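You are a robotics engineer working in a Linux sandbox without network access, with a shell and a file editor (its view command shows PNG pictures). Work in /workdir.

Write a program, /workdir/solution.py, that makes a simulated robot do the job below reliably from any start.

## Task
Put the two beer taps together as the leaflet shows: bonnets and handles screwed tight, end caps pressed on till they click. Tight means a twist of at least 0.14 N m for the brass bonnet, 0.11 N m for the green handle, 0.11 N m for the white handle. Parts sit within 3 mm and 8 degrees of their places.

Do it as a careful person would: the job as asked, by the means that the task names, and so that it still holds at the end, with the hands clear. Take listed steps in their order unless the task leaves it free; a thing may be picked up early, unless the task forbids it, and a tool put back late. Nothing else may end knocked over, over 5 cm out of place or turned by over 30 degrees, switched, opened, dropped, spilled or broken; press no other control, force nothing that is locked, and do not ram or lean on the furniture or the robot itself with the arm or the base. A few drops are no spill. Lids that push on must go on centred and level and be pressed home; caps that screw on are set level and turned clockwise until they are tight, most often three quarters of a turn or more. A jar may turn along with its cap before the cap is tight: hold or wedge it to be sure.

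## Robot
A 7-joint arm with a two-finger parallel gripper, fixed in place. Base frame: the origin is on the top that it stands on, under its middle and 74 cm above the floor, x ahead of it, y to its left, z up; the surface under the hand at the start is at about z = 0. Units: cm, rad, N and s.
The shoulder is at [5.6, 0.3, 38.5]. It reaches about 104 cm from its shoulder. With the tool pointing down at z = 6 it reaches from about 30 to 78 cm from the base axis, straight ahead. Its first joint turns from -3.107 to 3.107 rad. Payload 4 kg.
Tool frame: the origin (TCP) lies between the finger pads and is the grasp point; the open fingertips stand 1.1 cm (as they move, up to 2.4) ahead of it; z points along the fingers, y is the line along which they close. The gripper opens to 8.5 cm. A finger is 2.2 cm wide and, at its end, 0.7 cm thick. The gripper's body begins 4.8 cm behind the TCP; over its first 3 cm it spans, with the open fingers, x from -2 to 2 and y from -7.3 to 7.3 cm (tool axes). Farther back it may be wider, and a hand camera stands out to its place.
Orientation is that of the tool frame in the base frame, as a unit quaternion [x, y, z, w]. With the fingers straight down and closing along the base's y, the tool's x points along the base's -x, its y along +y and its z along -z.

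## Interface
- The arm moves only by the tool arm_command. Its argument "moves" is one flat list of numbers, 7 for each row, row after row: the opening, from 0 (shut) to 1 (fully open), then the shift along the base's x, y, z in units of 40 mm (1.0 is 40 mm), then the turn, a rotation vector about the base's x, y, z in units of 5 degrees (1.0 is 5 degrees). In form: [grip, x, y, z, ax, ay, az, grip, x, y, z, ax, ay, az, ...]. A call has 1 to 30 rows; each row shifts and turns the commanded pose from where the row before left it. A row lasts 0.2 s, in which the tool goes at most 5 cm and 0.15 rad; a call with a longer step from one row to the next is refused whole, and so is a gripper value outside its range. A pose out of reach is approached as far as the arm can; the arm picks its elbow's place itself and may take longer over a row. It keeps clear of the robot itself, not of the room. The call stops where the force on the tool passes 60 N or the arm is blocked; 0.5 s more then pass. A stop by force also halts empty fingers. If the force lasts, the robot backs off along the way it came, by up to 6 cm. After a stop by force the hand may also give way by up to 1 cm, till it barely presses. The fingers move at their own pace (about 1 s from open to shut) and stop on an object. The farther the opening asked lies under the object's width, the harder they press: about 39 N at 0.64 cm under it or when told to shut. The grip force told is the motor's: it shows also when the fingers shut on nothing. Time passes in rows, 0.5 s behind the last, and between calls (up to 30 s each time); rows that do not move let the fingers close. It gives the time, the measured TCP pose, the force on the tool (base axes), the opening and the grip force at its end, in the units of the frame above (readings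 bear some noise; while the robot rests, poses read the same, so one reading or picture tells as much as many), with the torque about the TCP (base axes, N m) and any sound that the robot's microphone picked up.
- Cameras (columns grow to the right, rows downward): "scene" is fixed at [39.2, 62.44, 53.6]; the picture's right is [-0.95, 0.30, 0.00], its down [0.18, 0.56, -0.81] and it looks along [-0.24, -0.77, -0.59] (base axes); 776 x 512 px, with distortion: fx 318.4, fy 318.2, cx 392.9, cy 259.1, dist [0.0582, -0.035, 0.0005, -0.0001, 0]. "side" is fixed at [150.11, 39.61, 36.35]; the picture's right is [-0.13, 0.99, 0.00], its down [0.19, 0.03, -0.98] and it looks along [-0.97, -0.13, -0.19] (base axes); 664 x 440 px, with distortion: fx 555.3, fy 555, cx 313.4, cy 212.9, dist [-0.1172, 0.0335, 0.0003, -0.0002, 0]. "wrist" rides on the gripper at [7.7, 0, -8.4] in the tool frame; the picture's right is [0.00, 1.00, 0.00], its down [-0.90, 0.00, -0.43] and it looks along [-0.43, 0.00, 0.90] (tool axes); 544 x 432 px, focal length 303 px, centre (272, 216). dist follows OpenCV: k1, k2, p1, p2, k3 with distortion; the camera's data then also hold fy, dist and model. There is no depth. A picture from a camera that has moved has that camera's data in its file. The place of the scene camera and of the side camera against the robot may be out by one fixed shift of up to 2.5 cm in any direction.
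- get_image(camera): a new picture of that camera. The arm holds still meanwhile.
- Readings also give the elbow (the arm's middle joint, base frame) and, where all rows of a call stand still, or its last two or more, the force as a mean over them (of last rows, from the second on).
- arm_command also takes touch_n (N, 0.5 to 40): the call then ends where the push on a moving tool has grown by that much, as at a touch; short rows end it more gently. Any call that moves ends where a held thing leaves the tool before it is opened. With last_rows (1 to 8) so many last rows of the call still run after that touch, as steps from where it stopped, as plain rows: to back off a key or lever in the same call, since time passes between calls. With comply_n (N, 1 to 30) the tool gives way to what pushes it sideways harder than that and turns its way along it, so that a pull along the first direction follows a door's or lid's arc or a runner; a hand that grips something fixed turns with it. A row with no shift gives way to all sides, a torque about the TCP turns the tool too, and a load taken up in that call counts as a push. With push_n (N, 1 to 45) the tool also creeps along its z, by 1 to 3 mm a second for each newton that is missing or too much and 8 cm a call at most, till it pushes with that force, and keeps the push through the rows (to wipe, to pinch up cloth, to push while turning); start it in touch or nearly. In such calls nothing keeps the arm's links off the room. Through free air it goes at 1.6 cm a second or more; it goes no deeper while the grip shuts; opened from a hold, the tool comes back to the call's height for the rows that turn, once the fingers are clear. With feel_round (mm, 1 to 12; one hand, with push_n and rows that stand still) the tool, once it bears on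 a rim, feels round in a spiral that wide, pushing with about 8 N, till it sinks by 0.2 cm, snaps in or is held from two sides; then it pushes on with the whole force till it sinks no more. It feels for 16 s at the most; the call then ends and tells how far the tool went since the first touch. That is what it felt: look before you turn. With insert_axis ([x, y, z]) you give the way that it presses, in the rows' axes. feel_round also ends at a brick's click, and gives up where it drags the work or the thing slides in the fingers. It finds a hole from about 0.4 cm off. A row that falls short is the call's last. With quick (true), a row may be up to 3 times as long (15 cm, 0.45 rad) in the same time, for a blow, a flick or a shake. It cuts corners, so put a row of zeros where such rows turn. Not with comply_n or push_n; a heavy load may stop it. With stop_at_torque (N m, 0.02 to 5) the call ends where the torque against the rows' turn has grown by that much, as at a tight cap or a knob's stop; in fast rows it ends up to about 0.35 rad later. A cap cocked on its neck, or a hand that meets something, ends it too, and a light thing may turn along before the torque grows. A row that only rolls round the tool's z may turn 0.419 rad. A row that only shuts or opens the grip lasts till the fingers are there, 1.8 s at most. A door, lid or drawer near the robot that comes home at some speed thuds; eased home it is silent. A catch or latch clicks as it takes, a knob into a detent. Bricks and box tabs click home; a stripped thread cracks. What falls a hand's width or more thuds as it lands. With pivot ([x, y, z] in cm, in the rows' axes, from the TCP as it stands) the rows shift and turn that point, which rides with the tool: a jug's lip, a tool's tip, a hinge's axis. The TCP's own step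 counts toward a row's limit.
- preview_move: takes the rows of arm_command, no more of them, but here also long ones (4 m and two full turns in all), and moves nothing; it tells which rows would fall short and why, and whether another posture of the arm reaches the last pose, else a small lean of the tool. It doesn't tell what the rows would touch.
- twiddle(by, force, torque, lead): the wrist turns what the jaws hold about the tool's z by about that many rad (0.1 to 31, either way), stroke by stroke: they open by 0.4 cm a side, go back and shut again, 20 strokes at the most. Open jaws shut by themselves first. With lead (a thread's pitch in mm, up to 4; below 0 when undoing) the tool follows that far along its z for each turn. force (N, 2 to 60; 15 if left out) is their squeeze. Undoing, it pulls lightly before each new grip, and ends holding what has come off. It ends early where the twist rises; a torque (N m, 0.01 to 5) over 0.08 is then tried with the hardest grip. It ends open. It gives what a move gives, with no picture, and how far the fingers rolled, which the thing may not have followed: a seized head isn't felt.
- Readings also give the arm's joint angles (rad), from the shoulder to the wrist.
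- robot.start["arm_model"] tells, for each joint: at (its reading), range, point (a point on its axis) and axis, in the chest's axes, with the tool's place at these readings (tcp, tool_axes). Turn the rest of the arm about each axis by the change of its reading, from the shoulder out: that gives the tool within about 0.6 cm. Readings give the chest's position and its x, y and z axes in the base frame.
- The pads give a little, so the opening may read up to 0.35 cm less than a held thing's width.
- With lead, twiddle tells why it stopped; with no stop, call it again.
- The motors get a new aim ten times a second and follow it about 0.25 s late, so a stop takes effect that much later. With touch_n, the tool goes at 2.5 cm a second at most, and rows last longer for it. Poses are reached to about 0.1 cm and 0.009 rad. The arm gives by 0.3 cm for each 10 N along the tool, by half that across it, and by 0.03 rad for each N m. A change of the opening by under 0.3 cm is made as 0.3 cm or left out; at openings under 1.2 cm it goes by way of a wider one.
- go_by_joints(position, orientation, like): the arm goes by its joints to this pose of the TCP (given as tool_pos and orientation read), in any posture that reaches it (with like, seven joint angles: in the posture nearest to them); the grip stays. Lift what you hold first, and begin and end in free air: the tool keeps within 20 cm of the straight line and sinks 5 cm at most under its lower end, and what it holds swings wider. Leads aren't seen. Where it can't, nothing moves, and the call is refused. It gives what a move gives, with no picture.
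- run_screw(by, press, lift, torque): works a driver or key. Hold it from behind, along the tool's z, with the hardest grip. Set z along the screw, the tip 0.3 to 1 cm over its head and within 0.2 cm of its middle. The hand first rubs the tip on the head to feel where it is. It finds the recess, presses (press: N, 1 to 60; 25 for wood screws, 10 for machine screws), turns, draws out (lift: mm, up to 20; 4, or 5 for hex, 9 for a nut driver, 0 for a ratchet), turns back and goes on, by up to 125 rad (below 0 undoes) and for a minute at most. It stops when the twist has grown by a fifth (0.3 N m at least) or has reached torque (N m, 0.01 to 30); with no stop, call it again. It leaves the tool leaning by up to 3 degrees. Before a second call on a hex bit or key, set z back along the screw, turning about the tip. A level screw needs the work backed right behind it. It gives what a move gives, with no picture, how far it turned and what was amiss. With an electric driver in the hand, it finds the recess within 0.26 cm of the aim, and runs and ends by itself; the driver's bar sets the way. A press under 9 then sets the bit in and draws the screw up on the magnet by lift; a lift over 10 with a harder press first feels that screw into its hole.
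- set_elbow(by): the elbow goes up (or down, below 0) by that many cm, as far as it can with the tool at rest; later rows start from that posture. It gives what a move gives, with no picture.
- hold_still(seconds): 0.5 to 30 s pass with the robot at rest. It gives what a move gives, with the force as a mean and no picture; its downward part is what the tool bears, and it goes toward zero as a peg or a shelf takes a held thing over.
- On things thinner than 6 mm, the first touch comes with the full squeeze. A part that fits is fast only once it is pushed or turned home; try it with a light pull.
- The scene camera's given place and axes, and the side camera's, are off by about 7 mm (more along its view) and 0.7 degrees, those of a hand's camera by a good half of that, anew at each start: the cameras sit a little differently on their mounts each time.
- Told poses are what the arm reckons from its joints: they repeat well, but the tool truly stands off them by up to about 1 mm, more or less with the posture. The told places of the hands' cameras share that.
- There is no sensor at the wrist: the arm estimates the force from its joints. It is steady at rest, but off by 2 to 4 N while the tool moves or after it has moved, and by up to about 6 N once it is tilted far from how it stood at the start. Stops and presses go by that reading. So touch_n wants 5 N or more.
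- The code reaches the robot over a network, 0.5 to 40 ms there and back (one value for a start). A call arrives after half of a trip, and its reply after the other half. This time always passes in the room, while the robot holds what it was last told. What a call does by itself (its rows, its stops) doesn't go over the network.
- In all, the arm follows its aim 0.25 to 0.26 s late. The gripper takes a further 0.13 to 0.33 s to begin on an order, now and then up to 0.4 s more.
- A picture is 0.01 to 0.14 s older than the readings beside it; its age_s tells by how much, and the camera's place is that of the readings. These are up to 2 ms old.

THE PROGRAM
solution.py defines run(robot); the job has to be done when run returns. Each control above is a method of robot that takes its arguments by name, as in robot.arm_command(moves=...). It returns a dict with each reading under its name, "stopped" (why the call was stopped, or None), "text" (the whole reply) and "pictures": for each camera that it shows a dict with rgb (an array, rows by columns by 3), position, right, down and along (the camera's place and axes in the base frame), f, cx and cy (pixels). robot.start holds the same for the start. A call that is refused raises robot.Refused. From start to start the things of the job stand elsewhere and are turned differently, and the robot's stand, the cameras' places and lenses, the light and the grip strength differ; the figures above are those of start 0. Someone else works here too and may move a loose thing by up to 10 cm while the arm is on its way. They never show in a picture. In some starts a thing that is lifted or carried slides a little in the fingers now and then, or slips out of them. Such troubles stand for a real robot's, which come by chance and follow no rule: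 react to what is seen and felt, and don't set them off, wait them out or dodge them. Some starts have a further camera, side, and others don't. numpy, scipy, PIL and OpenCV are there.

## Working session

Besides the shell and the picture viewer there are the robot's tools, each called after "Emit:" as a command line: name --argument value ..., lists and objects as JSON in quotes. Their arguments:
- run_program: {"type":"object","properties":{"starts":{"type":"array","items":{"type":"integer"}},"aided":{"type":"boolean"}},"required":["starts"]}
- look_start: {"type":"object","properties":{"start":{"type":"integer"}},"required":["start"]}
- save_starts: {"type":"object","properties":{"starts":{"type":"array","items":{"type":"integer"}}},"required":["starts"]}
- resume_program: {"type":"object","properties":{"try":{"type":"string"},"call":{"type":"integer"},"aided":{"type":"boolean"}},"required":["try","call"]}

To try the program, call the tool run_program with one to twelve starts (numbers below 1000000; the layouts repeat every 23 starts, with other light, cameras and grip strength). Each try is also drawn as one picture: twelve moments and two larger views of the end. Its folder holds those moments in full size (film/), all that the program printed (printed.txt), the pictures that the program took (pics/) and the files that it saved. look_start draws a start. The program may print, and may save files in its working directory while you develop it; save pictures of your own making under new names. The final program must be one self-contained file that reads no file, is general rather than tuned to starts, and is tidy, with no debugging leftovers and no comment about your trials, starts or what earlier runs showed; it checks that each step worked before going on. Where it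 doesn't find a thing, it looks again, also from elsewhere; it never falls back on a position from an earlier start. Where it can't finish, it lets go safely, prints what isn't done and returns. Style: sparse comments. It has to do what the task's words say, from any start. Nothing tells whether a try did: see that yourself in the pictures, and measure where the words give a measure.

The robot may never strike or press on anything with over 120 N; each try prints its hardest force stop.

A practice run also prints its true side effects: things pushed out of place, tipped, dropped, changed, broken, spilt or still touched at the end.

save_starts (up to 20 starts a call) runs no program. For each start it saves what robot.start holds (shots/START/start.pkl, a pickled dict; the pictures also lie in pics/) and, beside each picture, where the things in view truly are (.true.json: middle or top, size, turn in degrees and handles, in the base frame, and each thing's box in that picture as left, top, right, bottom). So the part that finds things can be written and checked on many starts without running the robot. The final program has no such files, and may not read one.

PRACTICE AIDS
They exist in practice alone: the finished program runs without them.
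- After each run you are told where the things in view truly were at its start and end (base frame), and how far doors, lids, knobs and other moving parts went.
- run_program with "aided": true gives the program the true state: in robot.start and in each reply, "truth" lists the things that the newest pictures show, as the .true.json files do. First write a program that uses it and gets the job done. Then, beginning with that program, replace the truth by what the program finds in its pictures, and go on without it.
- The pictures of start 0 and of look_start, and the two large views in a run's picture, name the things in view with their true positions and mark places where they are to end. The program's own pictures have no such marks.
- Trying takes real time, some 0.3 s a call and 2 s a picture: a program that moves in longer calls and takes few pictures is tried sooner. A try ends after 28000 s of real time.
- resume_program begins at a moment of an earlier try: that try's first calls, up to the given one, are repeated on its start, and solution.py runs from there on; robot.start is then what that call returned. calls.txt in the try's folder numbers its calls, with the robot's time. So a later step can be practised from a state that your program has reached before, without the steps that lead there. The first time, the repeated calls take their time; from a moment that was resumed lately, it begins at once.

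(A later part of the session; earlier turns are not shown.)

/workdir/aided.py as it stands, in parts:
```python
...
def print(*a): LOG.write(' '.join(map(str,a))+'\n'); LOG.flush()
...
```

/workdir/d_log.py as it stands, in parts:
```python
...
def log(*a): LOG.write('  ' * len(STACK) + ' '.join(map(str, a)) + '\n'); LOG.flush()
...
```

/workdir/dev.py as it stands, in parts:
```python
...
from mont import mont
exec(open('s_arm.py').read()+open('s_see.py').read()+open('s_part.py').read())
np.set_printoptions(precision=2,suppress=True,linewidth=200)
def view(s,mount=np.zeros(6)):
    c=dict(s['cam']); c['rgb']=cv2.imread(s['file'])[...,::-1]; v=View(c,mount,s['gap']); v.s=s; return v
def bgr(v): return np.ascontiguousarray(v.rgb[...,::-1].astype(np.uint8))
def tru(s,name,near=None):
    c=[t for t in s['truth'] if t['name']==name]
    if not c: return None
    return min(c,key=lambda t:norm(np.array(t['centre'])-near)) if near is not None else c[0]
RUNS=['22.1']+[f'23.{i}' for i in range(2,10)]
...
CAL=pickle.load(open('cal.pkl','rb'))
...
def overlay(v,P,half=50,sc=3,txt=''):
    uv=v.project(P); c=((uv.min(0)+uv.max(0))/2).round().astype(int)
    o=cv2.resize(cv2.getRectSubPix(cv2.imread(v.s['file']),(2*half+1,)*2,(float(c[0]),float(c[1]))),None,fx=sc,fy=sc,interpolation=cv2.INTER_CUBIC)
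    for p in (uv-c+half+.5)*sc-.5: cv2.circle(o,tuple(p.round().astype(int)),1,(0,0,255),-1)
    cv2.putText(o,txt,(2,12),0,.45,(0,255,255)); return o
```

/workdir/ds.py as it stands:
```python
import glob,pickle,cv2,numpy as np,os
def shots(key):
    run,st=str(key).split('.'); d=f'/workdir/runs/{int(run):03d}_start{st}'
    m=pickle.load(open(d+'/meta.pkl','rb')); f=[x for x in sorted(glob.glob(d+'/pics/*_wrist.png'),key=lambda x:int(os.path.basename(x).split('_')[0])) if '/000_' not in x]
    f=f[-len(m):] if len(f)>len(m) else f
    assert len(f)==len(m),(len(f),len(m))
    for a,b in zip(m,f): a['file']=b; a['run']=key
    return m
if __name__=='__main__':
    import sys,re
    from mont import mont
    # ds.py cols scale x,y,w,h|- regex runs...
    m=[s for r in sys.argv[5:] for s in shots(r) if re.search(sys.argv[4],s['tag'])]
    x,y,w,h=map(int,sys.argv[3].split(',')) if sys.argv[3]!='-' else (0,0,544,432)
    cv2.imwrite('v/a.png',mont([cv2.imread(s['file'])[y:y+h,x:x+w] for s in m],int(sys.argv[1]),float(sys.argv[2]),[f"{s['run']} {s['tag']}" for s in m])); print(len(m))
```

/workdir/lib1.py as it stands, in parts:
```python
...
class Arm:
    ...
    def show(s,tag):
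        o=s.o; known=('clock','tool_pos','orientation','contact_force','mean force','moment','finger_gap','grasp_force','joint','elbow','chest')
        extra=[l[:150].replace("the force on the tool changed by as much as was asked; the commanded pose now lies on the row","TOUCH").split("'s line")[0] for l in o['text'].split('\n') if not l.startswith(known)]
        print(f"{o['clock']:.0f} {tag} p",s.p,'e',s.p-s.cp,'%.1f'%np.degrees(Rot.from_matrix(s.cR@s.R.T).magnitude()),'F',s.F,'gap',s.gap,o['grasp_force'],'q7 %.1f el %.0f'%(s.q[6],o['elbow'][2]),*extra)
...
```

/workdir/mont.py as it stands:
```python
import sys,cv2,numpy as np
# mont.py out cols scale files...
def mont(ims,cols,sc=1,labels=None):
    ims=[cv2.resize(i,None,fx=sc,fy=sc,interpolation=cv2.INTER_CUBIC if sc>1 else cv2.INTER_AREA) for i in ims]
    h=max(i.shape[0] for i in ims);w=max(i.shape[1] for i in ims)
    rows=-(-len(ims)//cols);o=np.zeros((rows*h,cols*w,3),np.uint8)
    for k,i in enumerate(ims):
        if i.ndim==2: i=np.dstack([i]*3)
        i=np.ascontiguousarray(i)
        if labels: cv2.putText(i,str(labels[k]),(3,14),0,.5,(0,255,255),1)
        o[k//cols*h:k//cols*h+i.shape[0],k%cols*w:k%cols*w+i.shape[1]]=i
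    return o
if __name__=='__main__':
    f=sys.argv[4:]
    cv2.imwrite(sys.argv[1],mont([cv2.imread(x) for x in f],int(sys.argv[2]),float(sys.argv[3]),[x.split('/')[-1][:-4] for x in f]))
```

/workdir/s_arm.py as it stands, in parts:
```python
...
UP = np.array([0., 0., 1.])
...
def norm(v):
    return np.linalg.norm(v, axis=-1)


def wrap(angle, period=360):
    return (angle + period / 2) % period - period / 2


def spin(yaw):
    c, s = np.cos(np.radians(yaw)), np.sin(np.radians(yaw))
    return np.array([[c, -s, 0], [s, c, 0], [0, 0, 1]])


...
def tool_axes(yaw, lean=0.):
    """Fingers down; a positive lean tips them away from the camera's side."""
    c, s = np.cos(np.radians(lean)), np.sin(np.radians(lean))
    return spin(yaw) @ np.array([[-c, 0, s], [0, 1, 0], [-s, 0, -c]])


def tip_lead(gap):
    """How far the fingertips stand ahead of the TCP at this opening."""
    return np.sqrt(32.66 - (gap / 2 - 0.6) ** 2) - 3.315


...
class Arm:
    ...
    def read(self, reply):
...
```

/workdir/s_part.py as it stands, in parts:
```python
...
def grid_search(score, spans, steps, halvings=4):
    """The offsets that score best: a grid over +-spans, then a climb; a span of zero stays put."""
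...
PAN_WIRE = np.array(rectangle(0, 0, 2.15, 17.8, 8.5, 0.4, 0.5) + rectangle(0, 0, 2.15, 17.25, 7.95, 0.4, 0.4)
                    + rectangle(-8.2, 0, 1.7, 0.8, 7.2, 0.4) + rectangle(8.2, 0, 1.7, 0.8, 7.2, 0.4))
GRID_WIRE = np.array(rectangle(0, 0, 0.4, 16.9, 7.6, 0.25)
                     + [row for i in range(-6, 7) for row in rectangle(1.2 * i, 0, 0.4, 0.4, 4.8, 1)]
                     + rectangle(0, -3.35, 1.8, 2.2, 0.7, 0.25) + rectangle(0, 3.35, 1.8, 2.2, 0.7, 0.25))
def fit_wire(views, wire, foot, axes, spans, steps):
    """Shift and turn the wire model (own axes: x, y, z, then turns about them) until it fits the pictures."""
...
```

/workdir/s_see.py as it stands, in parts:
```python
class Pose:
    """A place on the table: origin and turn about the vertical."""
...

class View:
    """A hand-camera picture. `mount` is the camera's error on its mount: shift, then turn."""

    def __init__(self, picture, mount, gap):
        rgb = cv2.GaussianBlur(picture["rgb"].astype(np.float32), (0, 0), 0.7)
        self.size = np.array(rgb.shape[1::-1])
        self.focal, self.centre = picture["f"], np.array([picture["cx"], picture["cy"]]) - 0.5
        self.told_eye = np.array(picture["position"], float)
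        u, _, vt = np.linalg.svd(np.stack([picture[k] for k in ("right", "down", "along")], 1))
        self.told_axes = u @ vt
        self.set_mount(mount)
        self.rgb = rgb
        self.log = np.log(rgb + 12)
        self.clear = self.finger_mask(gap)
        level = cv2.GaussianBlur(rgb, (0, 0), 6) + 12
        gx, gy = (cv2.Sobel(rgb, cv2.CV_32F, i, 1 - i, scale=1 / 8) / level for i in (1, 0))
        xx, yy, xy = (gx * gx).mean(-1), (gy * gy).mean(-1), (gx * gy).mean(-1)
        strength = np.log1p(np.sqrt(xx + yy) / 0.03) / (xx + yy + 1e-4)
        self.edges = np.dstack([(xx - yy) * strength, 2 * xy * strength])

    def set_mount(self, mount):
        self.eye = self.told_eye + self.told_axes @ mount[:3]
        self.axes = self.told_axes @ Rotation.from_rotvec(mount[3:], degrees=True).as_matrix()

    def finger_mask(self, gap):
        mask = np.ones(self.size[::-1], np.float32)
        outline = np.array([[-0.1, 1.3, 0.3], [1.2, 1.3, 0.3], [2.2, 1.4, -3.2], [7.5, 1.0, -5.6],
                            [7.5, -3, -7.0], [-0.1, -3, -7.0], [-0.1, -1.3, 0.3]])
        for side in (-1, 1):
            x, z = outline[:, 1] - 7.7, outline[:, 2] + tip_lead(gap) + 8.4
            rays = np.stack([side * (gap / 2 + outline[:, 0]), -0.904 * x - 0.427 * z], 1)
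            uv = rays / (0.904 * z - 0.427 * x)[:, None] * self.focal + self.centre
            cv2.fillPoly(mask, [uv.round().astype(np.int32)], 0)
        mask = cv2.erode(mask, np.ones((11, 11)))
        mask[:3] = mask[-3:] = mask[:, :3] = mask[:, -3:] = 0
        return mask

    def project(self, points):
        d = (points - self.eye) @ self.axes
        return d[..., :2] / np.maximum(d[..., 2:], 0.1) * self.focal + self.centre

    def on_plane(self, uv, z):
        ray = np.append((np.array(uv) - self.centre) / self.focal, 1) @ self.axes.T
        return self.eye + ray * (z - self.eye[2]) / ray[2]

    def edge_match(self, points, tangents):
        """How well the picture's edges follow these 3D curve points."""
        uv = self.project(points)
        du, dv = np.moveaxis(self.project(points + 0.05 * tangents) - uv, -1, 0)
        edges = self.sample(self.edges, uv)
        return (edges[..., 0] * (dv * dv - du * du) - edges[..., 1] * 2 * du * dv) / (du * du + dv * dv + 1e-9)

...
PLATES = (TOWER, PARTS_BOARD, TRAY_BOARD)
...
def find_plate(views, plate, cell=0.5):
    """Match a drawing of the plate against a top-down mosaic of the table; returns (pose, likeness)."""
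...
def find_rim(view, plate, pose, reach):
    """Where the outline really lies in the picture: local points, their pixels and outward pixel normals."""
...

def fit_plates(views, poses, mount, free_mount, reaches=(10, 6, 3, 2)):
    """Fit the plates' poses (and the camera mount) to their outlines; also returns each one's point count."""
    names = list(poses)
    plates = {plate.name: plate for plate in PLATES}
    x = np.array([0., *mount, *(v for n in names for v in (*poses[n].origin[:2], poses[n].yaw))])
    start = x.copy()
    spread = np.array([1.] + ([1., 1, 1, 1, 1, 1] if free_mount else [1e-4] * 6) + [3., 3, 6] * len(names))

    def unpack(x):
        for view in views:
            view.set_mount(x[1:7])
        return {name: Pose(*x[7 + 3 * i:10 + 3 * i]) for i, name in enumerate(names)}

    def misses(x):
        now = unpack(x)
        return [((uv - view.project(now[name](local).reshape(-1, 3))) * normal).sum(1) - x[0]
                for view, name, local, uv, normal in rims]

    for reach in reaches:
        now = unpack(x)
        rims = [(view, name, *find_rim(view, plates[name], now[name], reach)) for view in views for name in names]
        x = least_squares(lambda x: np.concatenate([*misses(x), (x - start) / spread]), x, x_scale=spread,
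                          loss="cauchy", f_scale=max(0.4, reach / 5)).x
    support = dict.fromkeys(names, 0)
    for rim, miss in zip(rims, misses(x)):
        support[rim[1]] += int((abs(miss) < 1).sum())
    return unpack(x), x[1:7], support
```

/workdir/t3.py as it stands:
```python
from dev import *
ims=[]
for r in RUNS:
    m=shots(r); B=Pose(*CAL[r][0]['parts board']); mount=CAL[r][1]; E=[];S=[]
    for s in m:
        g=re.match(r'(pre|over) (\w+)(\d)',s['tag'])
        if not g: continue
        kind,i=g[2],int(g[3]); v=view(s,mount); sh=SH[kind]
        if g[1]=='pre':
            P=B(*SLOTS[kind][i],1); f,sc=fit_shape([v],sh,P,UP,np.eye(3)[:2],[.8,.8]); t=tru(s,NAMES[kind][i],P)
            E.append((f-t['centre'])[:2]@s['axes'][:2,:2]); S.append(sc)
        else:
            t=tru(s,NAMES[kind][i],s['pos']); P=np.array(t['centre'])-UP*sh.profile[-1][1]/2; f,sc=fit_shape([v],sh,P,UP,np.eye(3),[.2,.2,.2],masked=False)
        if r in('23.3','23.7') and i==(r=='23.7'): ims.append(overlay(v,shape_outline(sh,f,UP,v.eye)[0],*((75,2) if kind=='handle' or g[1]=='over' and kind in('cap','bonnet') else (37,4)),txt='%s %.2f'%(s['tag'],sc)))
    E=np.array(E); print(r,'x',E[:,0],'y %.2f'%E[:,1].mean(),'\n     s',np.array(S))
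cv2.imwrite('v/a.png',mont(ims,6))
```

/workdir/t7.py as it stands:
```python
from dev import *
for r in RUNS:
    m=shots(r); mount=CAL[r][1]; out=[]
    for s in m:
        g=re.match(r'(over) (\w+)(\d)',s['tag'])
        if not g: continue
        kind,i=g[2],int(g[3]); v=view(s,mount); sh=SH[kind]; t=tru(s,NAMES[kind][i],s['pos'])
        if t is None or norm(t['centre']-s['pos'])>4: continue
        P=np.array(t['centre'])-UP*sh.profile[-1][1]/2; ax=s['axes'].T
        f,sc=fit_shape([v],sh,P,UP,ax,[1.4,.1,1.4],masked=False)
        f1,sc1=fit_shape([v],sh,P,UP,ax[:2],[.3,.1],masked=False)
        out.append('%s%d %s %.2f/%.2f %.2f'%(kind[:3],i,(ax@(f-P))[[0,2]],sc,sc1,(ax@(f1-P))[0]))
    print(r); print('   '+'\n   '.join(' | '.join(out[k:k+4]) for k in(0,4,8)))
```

View /workdir/v/a.png

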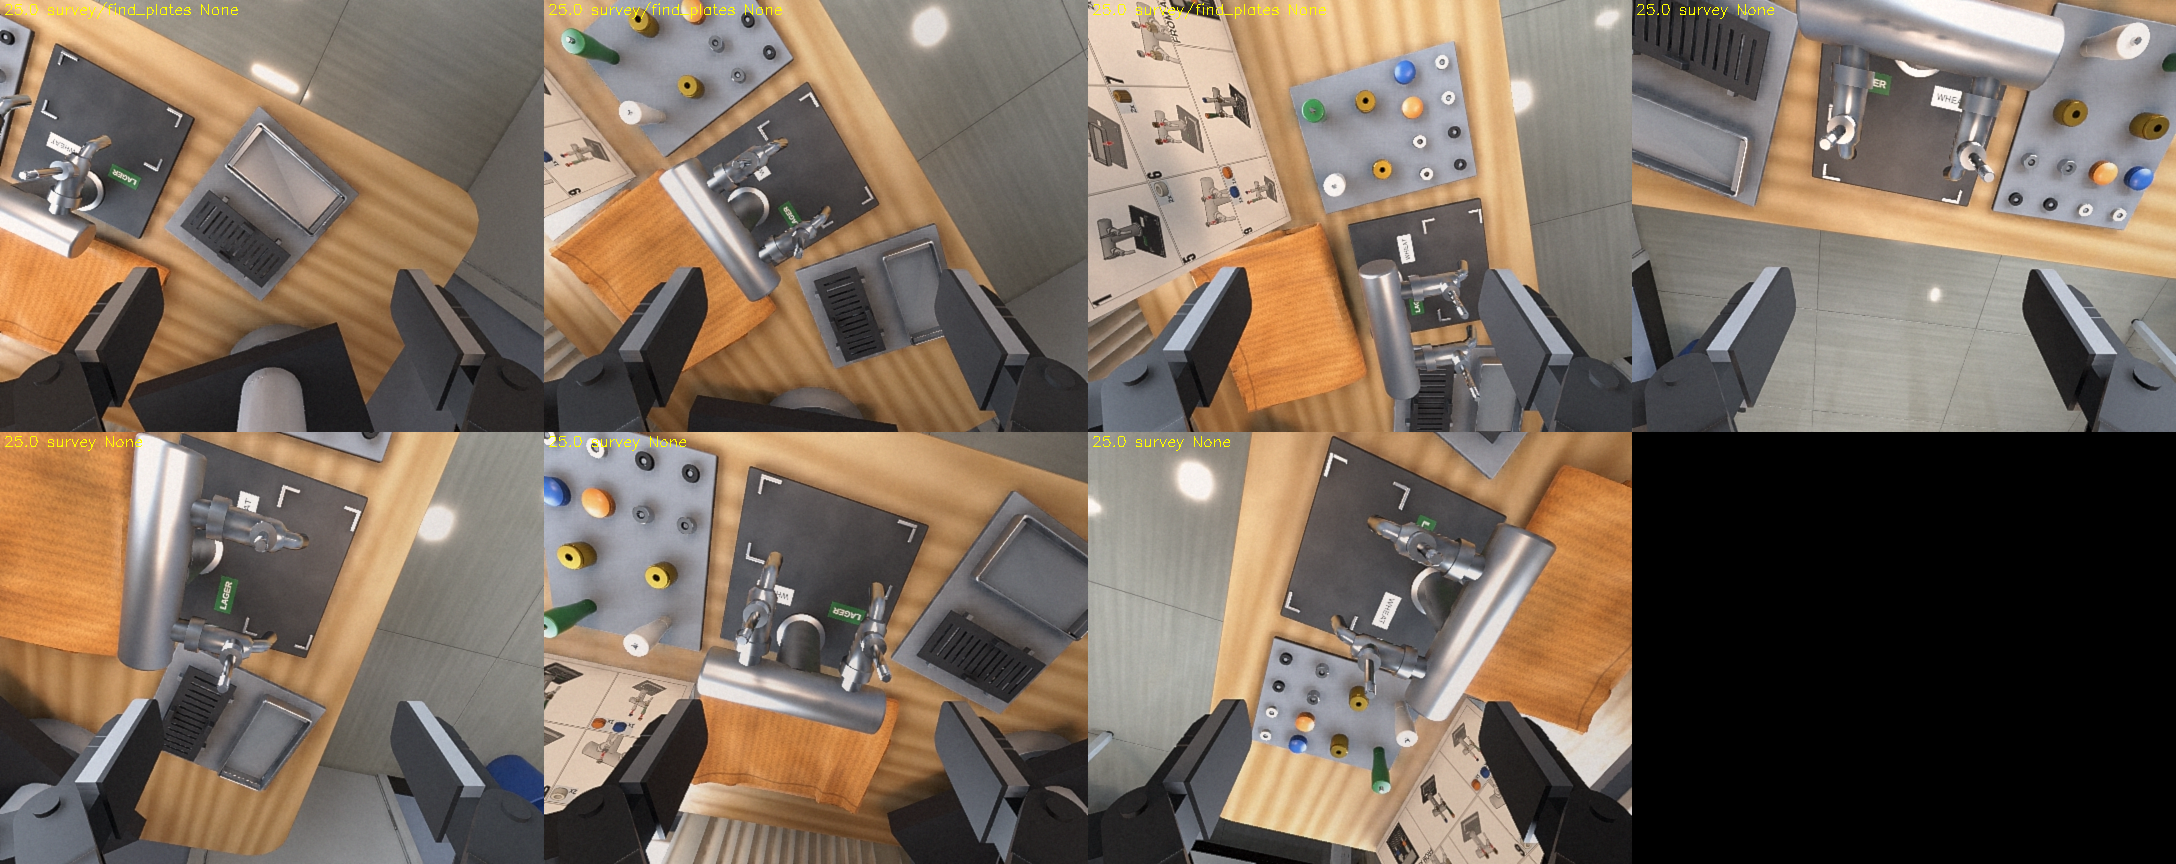

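```bash
cd /workdir && python3 - <<'EOF'
s=open('s_see.py').read()
a=s.index('class View'); b=s.index('    def project(')
s=s[:a]+'''class View:
    """A hand-camera picture. `mount` is the camera's error: its shift, its turn about the fingertips, and zoom."""

    def __init__(self, picture, mount, tool, tool_axes, gap):
        self.rgb = cv2.GaussianBlur(picture["rgb"].astype(np.float32), (0, 0), 0.7)
        self.log = np.log(self.rgb + 12)
        self.told_focal, self.centre = picture["f"], np.array([picture["cx"], picture["cy"]]) - 0.5
        self.told_eye = np.array(picture["position"], float)
        u, _, vt = np.linalg.svd(np.stack([picture[k] for k in ("right", "down", "along")], 1))
        self.told_axes = u @ vt
        self.tool, self.tool_axes = tool, tool_axes
        self.set_mount(mount)
        self.clear = self.finger_mask(gap)
        level = cv2.GaussianBlur(self.rgb, (0, 0), 6) + 12
        gx, gy = (cv2.Sobel(self.rgb, cv2.CV_32F, i, 1 - i, scale=1 / 8) / level for i in (1, 0))
        xx, yy, xy = (gx * gx).mean(-1), (gy * gy).mean(-1), (gx * gy).mean(-1)
        strength = np.log1p(np.sqrt(xx + yy) / 0.03) / (xx + yy + 1e-4)
        self.edges = np.dstack([(xx - yy) * strength, 2 * xy * strength])

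    def set_mount(self, mount):
        pivot = (self.tool - self.told_eye) @ self.told_axes
        self.axes = self.told_axes @ Rotation.from_rotvec(mount[3:6], degrees=True).as_matrix()
        self.focal = self.told_focal * (1 + mount[6])
        self.eye = self.tool + self.tool_axes @ mount[:3] - self.axes @ (pivot * [1, 1, 1 + mount[6]])

    def finger_mask(self, gap):
        mask = np.ones(self.rgb.shape[:2], np.float32)
        outline = np.array([[1.2, 0, 0], [1.2, 1, 0], [1.4, 2.2, -3.2], [1, 7.5, -5.6],
                            [-3, 7.5, -7], [-3, 0, -7], [-1.2, 0, 0]]) + [0, gap / 2, tip_lead(gap)]
        for side in (-1, 1):
            uv = self.project(self.tool + outline * [1, side, 1] @ self.tool_axes.T)
            cv2.fillPoly(mask, [uv.round().astype(np.int32)], 0)
        mask = cv2.erode(mask, np.ones((9, 9)))
        mask[:3] = mask[-3:] = mask[:, :3] = mask[:, -3:] = 0
        return mask

'''+s[b:]
a=s.index('def fit_plates'); 
s=s[:a]+'''def fit_plates(views, poses, mount, free_mount, reaches=(10, 6, 3, 2)):
    """Fit the plates' poses (and the camera's turn and zoom) to their outlines; also counts the points that fit."""
    names = list(poses)
    plates = {plate.name: plate for plate in PLATES}
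    x = np.array([0., *mount[3:], *(v for n in names for v in (*poses[n].origin[:2], poses[n].yaw))])
    start = x.copy()
    spread = np.array([1.] + ([1., 1, 1, ZOOM] if free_mount else [1e-6] * 4) + [3., 3, 6] * len(names))

    def unpack(x):
        for view in views:
            view.set_mount(np.append(mount[:3], x[1:5]))
        return {name: Pose(*x[5 + 3 * i:8 + 3 * i]) for i, name in enumerate(names)}

    def misses(x):
        now = unpack(x)
        return [((uv - view.project(now[name](local).reshape(-1, 3))) * normal).sum(1) - x[0]
                for view, name, local, uv, normal in rims]

    for reach in reaches:
        now = unpack(x)
        rims = [(view, name, *find_rim(view, plates[name], now[name], reach)) for view in views for name in names]
        x = least_squares(lambda x: np.concatenate([*misses(x), (x - start) / spread]), x, x_scale=spread,
                          loss="cauchy", f_scale=max(0.4, reach / 5)).x
    support = dict.fromkeys(names, 0)
    for rim, miss in zip(rims, misses(x)):
        support[rim[1]] += int((abs(miss) < 1).sum())
    return unpack(x), np.append(mount[:3], x[1:5]), support
'''
open('s_see.py','w').write(s.replace('ZOOM','0.01'))
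s=open('s_part.py').read()
s+='''

def fit_fingers(views):
    """The camera's shift on its mount, from where the edges of the open fingers show."""
    edges = np.array([[[1.09, 4.38, 0.84], [1.09, 4.86, 0.84]], [[0.7, 4.28, 1.13], [-0.7, 4.28, 1.13]],
                      [[-1.09, 4.28, 0.7], [-1.09, 4.28, -1.5]], [[1.09, 4.44, 0.5], [1.09, 4.44, -2.3]],
                      [[1.09, 4.96, 0.6], [1.09, 4.96, -2.3]], [[1.09, 4.54, -2.6], [1.09, 4.86, -2.6]]])
    starts, ends = np.vstack([edges, edges * [1, -1, 1]]).transpose(1, 0, 2)
    points = np.linspace(starts, ends, 6).reshape(-1, 3)
    tangents = np.tile((ends - starts) / norm(ends - starts)[:, None], (6, 1))

    def score(shifts):
        return sum(view.edge_match(view.tool + (points - shifts[:, None]) @ view.tool_axes.T,
                                   tangents @ view.tool_axes.T).mean(1) for view in views)

    return grid_search(score, [1.4, 1, 1.8], [0.08, 0.08, 0.1])[0]
'''
open('s_part.py','w').write(s)
s=open('dev.py').read()
s=s.replace("mount=np.zeros(6)","mount=np.zeros(7)").replace("View(c,mount,s['gap'])","View(c,mount,s['pos'],s['axes'],s['gap'])")
open('dev.py','w').write(s)
EOF
cat > t2.py <<'EOF'
from dev import *
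out={}
for r in RUNS+['25.0','25.10']:
    m=shots(r); vs=[view(s) for s in m[:7]]; t=time.time(); poses={}; txt=''
    mount=np.r_[fit_fingers(vs[:3]),0,0,0,0]; t1=time.time()-t; m7=fit_fingers(vs)
    vs=[view(s,mount) for s in m[:7]]
    for p,n in zip(PLATES,('tap tower','tap parts board','drip tray board')):
        poses[p.name],l=find_plate(vs[:3],p); txt+='%.2f '%l
    poses,mount,sup=fit_plates(vs,poses,mount,True); T=poses['tap tower']
    d='runs/%03d_start%s/'%(int(r.split('.')[0]),r.split('.')[1]); L=open(d+('log.txt' if r!='22.1' else 'printed.txt')).read()
    st=[T.local(np.array(x.split(),float))[:2] for x in re.findall(r'stem \[([^]]*)\]',L)]
    print(r,txt,'%.1f'%t1,mount[:6],'%.4f'%mount[6],m7-mount[:3],list(sup.values()),*st)
    out[r]=({k:(*v.origin[:2],v.yaw) for k,v in poses.items()},mount,st)
pickle.dump(out,open('cal.pkl','wb'))
EOF
python3 t2.py; python3 t3.py; python3 t7.py | head -16
```

```text
22.1 0.81 0.62 0.88  0.5 [-0.5  -0.11  0.69  0.5  -0.28 -0.01] 0.0016 [ 0.02  0.   -0.01] [431, 281, 327] [-5.01 -0.49] [ 4.98 -0.54]
23.2 0.82 0.80 0.89  0.5 [ 0.57  0.01 -0.14 -0.07 -0.1  -0.12] 0.0051 [0.01 0.03 0.  ] [430, 365, 329] [-5.   -0.47] [ 5.02 -0.49]
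23.3 0.80 0.79 0.87  0.6 [ 0.18  0.1  -0.61  0.14 -0.03 -0.38] -0.0009 [ 0.01 -0.03 -0.01] [432, 356, 369] [-4.92 -0.61] [ 5.05 -0.66]
23.4 0.78 0.81 0.88  0.5 [-0.52 -0.52  0.49 -0.59  0.19 -0.01] -0.0003 [-0.02  0.01 -0.01] [427, 350, 328] [-4.96 -0.46] [ 5.03 -0.45]
23.5 0.80 0.81 0.87  0.5 [ 0.4  -0.01  0.29  0.12  0.04 -0.4 ] 0.0008 [0.01 0.   0.01] [434, 363, 336] [-4.91 -0.38] [ 5.08 -0.45]
23.6 0.78 0.80 0.88  0.5 [-0.12 -0.02  0.81  0.17  0.14  0.01] 0.0008 [0.01 0.01 0.  ] [423, 329, 334] [-4.95 -0.45] [ 5.   -0.46]
23.7 0.77 0.81 0.87  0.5 [-0.34  0.04 -0.44 -0.07 -0.52  0.2 ] 0.0028 [0.   0.01 0.  ] [413, 343, 339] [-4.9  -0.43] [ 5.08 -0.44]
23.8 0.80 0.80 0.90  0.5 [-0.34  0.07  0.79 -0.15  0.74 -0.24] 0.0022 [ 0.01  0.   -0.01] [410, 340, 332] [-5.09 -0.41] [ 4.93 -0.48]
23.9 0.78 0.82 0.86  0.5 [-0.29 -0.12  0.41  0.23  0.07 -0.12] 0.0009 [-0.01 -0.02  0.01] [432, 351, 335] [-5.06 -0.49] [ 4.96 -0.53]
25.0 0.79 0.82 0.88  0.5 [-0.51 -0.2   0.67 -0.26 -0.27 -0.41] 0.0089 [0.   0.01 0.01] [366, 291, 297]
25.10 0.78 0.84 0.88  0.5 [-0.13  0.12 -0.18 -0.04  0.14  0.04] 0.0013 [0.04 0.01 0.01] [449, 359, 344]
22.1 x [ 0.02  0.07  0.01 -0.01 -0.    0.07  0.06 -0.05  0.    0.1  -0.03 -0.  ] y 0.01 
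     s [1.83 1.87 1.7  1.85 1.58 1.61 1.1  1.05 1.28 1.23 1.59 1.48]
23.2 x [ 0.07 -0.03  0.01  0.06  0.09 -0.02  0.04 -0.01  0.03  0.09 -0.   -0.  ] y 0.01 
     s [1.81 1.81 1.9  2.07 1.77 1.72 1.29 1.24 1.44 1.3  1.75 1.61]
23.3 x [ 0.09  0.03  0.09  0.03 -0.11 -0.05 -0.02  0.01  0.05  0.08  0.06 -0.12] y -0.05 
     s [1.74 1.94 1.98 2.02 1.75 1.75 1.41 1.47 1.43 1.17 1.65 1.65]
23.4 x [0.12 0.05 0.07 0.1  0.2  0.15 0.07 0.04 0.08 0.15 0.01 0.05] y 0.04 
     s [1.85 1.91 1.93 2.01 1.61 1.61 1.03 1.1  1.38 1.25 1.63 1.53]
23.5 x [ 0.04 -0.04  0.01  0.04  0.11  0.08  0.09 -0.02  0.02  0.07 -0.04  0.02] y 0.10 
     s [1.94 1.89 1.89 1.99 1.74 1.71 1.46 1.39 1.52 1.31 1.74 1.65]
23.6 x [ 0.07 -0.01  0.04  0.03  0.14  0.19  0.05 -0.07  0.04  0.03  0.01  0.01] y 0.03 
     s [1.84 1.85 1.92 1.97 1.65 1.6  1.31 1.25 1.35 1.24 1.63 1.52]
23.7 x [ 0.06 -0.12 -0.17 -0.11  0.09  0.1   0.08 -0.06 -0.05  0.07 -0.04 -0.06] y 0.01 
     s [1.94 2.   2.02 2.17 1.8  1.78 1.09 0.99 1.32 1.42 1.68 1.51]
23.8 x [ 0.06  0.1   0.04  0.02 -0.02 -0.09  0.09  0.07  0.04  0.18  0.03  0.1 ] y -0.08 
     s [1.65 1.62 1.71 1.76 1.6  1.46 0.96 0.96 1.21 1.32 1.52 1.44]
23.9 x [ 0.05  0.02  0.04  0.02  0.01 -0.01  0.06  0.01  0.05  0.11  0.04  0.06] y 0.01 
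     s [1.85 1.8  1.84 1.95 1.83 1.79 1.07 1.06 1.24 1.48 1.61 1.43]
22.1
   sea0 [-0.03  0.13] 1.70/1.68 0.05 | sea1 [-0.03  0.02] 1.78/1.78 -0.02 | rin0 [ 0.16 -0.16] 1.22/1.17 0.04 | rin1 [ 0.12 -0.19] 1.13/1.08 -0.01
   bon0 [-0.06  0.1 ] 1.66/1.62 0.01 | bon1 [-0.14  0.16] 1.47/1.31 -0.02 | col0 [-0.01 -0.08] 1.17/1.18 -0.06 | col1 [ 0.06 -0.08] 1.27/1.24 0.01
   han1 [ 0.06 -0.03] 1.15/1.14 0.03 | cap0 [ 0.05 -0.06] 1.34/1.33 0.02
23.2
   sea0 [-0.06  0.16] 1.91/1.89 0.05 | sea1 [-0.03  0.06] 1.80/1.80 0.01 | rin0 [ 0.09 -0.14] 1.23/1.22 -0.03 | rin1 [ 0.07 -0.17] 1.17/1.15 -0.05
   bon0 [-0.09  0.08] 1.83/1.79 -0.03 | bon1 [-0.19  0.18] 1.51/1.41 -0.05 | col0 [-0.05 -0.03] 1.12/1.12 -0.07 | col1 [-0.1   0.13] 1.15/1.13 -0.01
   han0 [-0.07  0.09] 1.60/1.54 0.01 | han1 [ 0.03 -0.04] 1.17/1.16 -0.01 | cap0 [-0.02  0.01] 1.69/1.69 -0.02 | cap1 [-0.05  0.03] 1.66/1.66 -0.04
23.3
   sea0 [0.03 0.03] 1.86/1.86 0.06 | sea1 [ 0.05 -0.  ] 1.90/1.90 0.05 | rin0 [ 0.17 -0.16] 1.61/1.58 0.06 | rin1 [ 0.14 -0.06] 1.42/1.40 0.09
   bon0 [0.02 0.05] 1.83/1.81 0.06 | bon1 [-0.03  0.19] 1.51/1.40 0.11 | col0 [ 0.08 -0.08] 1.35/1.33 0.02 | col1 [ 0.11 -0.11] 1.31/1.31 0.04
   han0 [0.   0.04] 1.48/1.48 0.02 | han1 [-0.1   0.12] 1.00/0.95 0.04 | cap0 [ 0.   -0.01] 1.94/1.94 -0.01 | cap1 [0.07 0.02] 1.68/1.68 0.09
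23.4
   sea0 [-0.16  0.32] 1.86/1.80 0.07 | sea1 [-0.03  0.08] 1.78/1.76 0.02 | rin0 [0.07 0.01] 1.19/1.19 0.08 | rin1 [ 0.19 -0.19] 1.14/1.13 0.06
   bon0 [-0.11  0.11] 1.79/1.72 -0.04 | bon1 [-0.18  0.26] 1.49/1.27 0.01 | col0 [0.04 0.02] 1.14/1.14 0.06 | col1 [-0. -0.] 1.24/1.24 -0.00
   han0 [-0.04  0.14] 1.43/1.31 0.08 | han1 [0.08 0.04] 1.04/1.03 0.11 | cap0 [ 0.04 -0.01] 1.67/1.67 0.02 | cap1 [-0.    0.08] 1.50/1.45 0.06
```

```bash
cd /workdir && cat > t6.py <<'EOF'
from dev import *
import sys
ims=[]
for r in sys.argv[1:]:
    m=shots(r); mount=CAL[r][1] if r in CAL else m[10]['mount']; T=Pose(*CAL[r][0]['tap tower']) if r in CAL else None
    m=[s for s in m if 'find_tray' in s['tag']]
    for a,b in zip(m[::2],m[1::2]):
        vs=[view(a,mount),view(b,mount)]; name=a['tag'].split(' ',1)[1]; t=tru(b,name); pan=name=='drip pan'; W=PAN_WIRE if pan else GRID_WIRE
        ax=spin(wrap(t['yaw']-45,180)+45); f=np.array(t['centre'])-UP*(1.1 if pan else .9)
        f2,a2,sc=fit_wire(vs,W,f,ax,[.4,.4,.6,1,1,2],[.2,.2,.3,2,2,2])
        print(r,name,f,(f2-f)@ax,Rotation.from_matrix(ax.T@a2).as_rotvec(degrees=True),'%.2f'%sc,'tilt',t['tilt'])
        if not pan and len(ims)<6: ims+=[overlay(v,f2+W[:,:3]@a2.T,130,2) for v in vs]
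cv2.imwrite('v/a.png',mont(ims,2))
EOF
python3 t6.py 25.0 25.10
```

```text
25.0 drip pan [ 35.  -12.7   1. ] [-0.02  0.05 -0.17] [0.62 0.   0.5 ] 1.61 tilt 0
25.0 drip pan [53.3  8.4  1.2] [ 0.    0.1  -0.19] [ 0.38 -0.13  0.5 ] 1.78 tilt 0
25.0 drip grid [28.7 -1.9  2.2] [-0.03 -0.04  0.04] [-1.25  0.12  0.5 ] 1.38 tilt 0
25.0 drip grid [53.4  8.4  2.9] [-0.09 -0.04 -0.08] [-0.    0.75 -0.25] 1.63 tilt 0
25.0 drip grid [53.3  8.4  2.9] [-0.08  0.03 -0.06] [ 3.62 -0.38  0.  ] 1.78 tilt 0
25.0 drip grid [53.3  8.4  2.9] [-0.1   0.04 -0.09] [ 3.38 -0.13 -0.25] 1.68 tilt 0
25.10 drip pan [ 34.8 -12.2   1. ] [ 0.09  0.07 -0.04] [ 0.25 -0.37  0.37] 1.75 tilt 0
25.10 drip pan [54.2  5.7  1.2] [ 0.21  0.1  -0.04] [ 0.5  -0.38  0.63] 1.92 tilt 0
25.10 drip grid [26.5 -2.8  2.2] [ 0.11 -0.09  0.02] [ 1.38 -0.13  0.37] 1.55 tilt 0
25.10 drip grid [54.2  5.9  3.2] [ 0.07  0.15 -0.06] [2.75 0.   0.  ] 1.54 tilt 4
25.10 drip grid [54.3  5.8  2.9] [ 0.1   0.11 -0.02] [ 4.13 -0.38 -0.25] 1.76 tilt 0
25.10 drip grid [54.3  5.9  2.9] [0.13 0.06 0.04] [4.   0.   0.13] 1.80 tilt 0
25.10 drip grid [54.1  6.   3.2] [ 0.09  0.09 -0.02] [ 2.88 -0.5  -0.37] 1.49 tilt 4
25.10 drip grid [54.2  5.8  2.9] [ 0.13 -0.    0.  ] [0.38 0.   0.12] 1.71 tilt 0
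25.10 drip grid [54.3  5.8  2.9] [0.09 0.05 0.02] [-0.   0.5  0.5] 1.70 tilt 0
```

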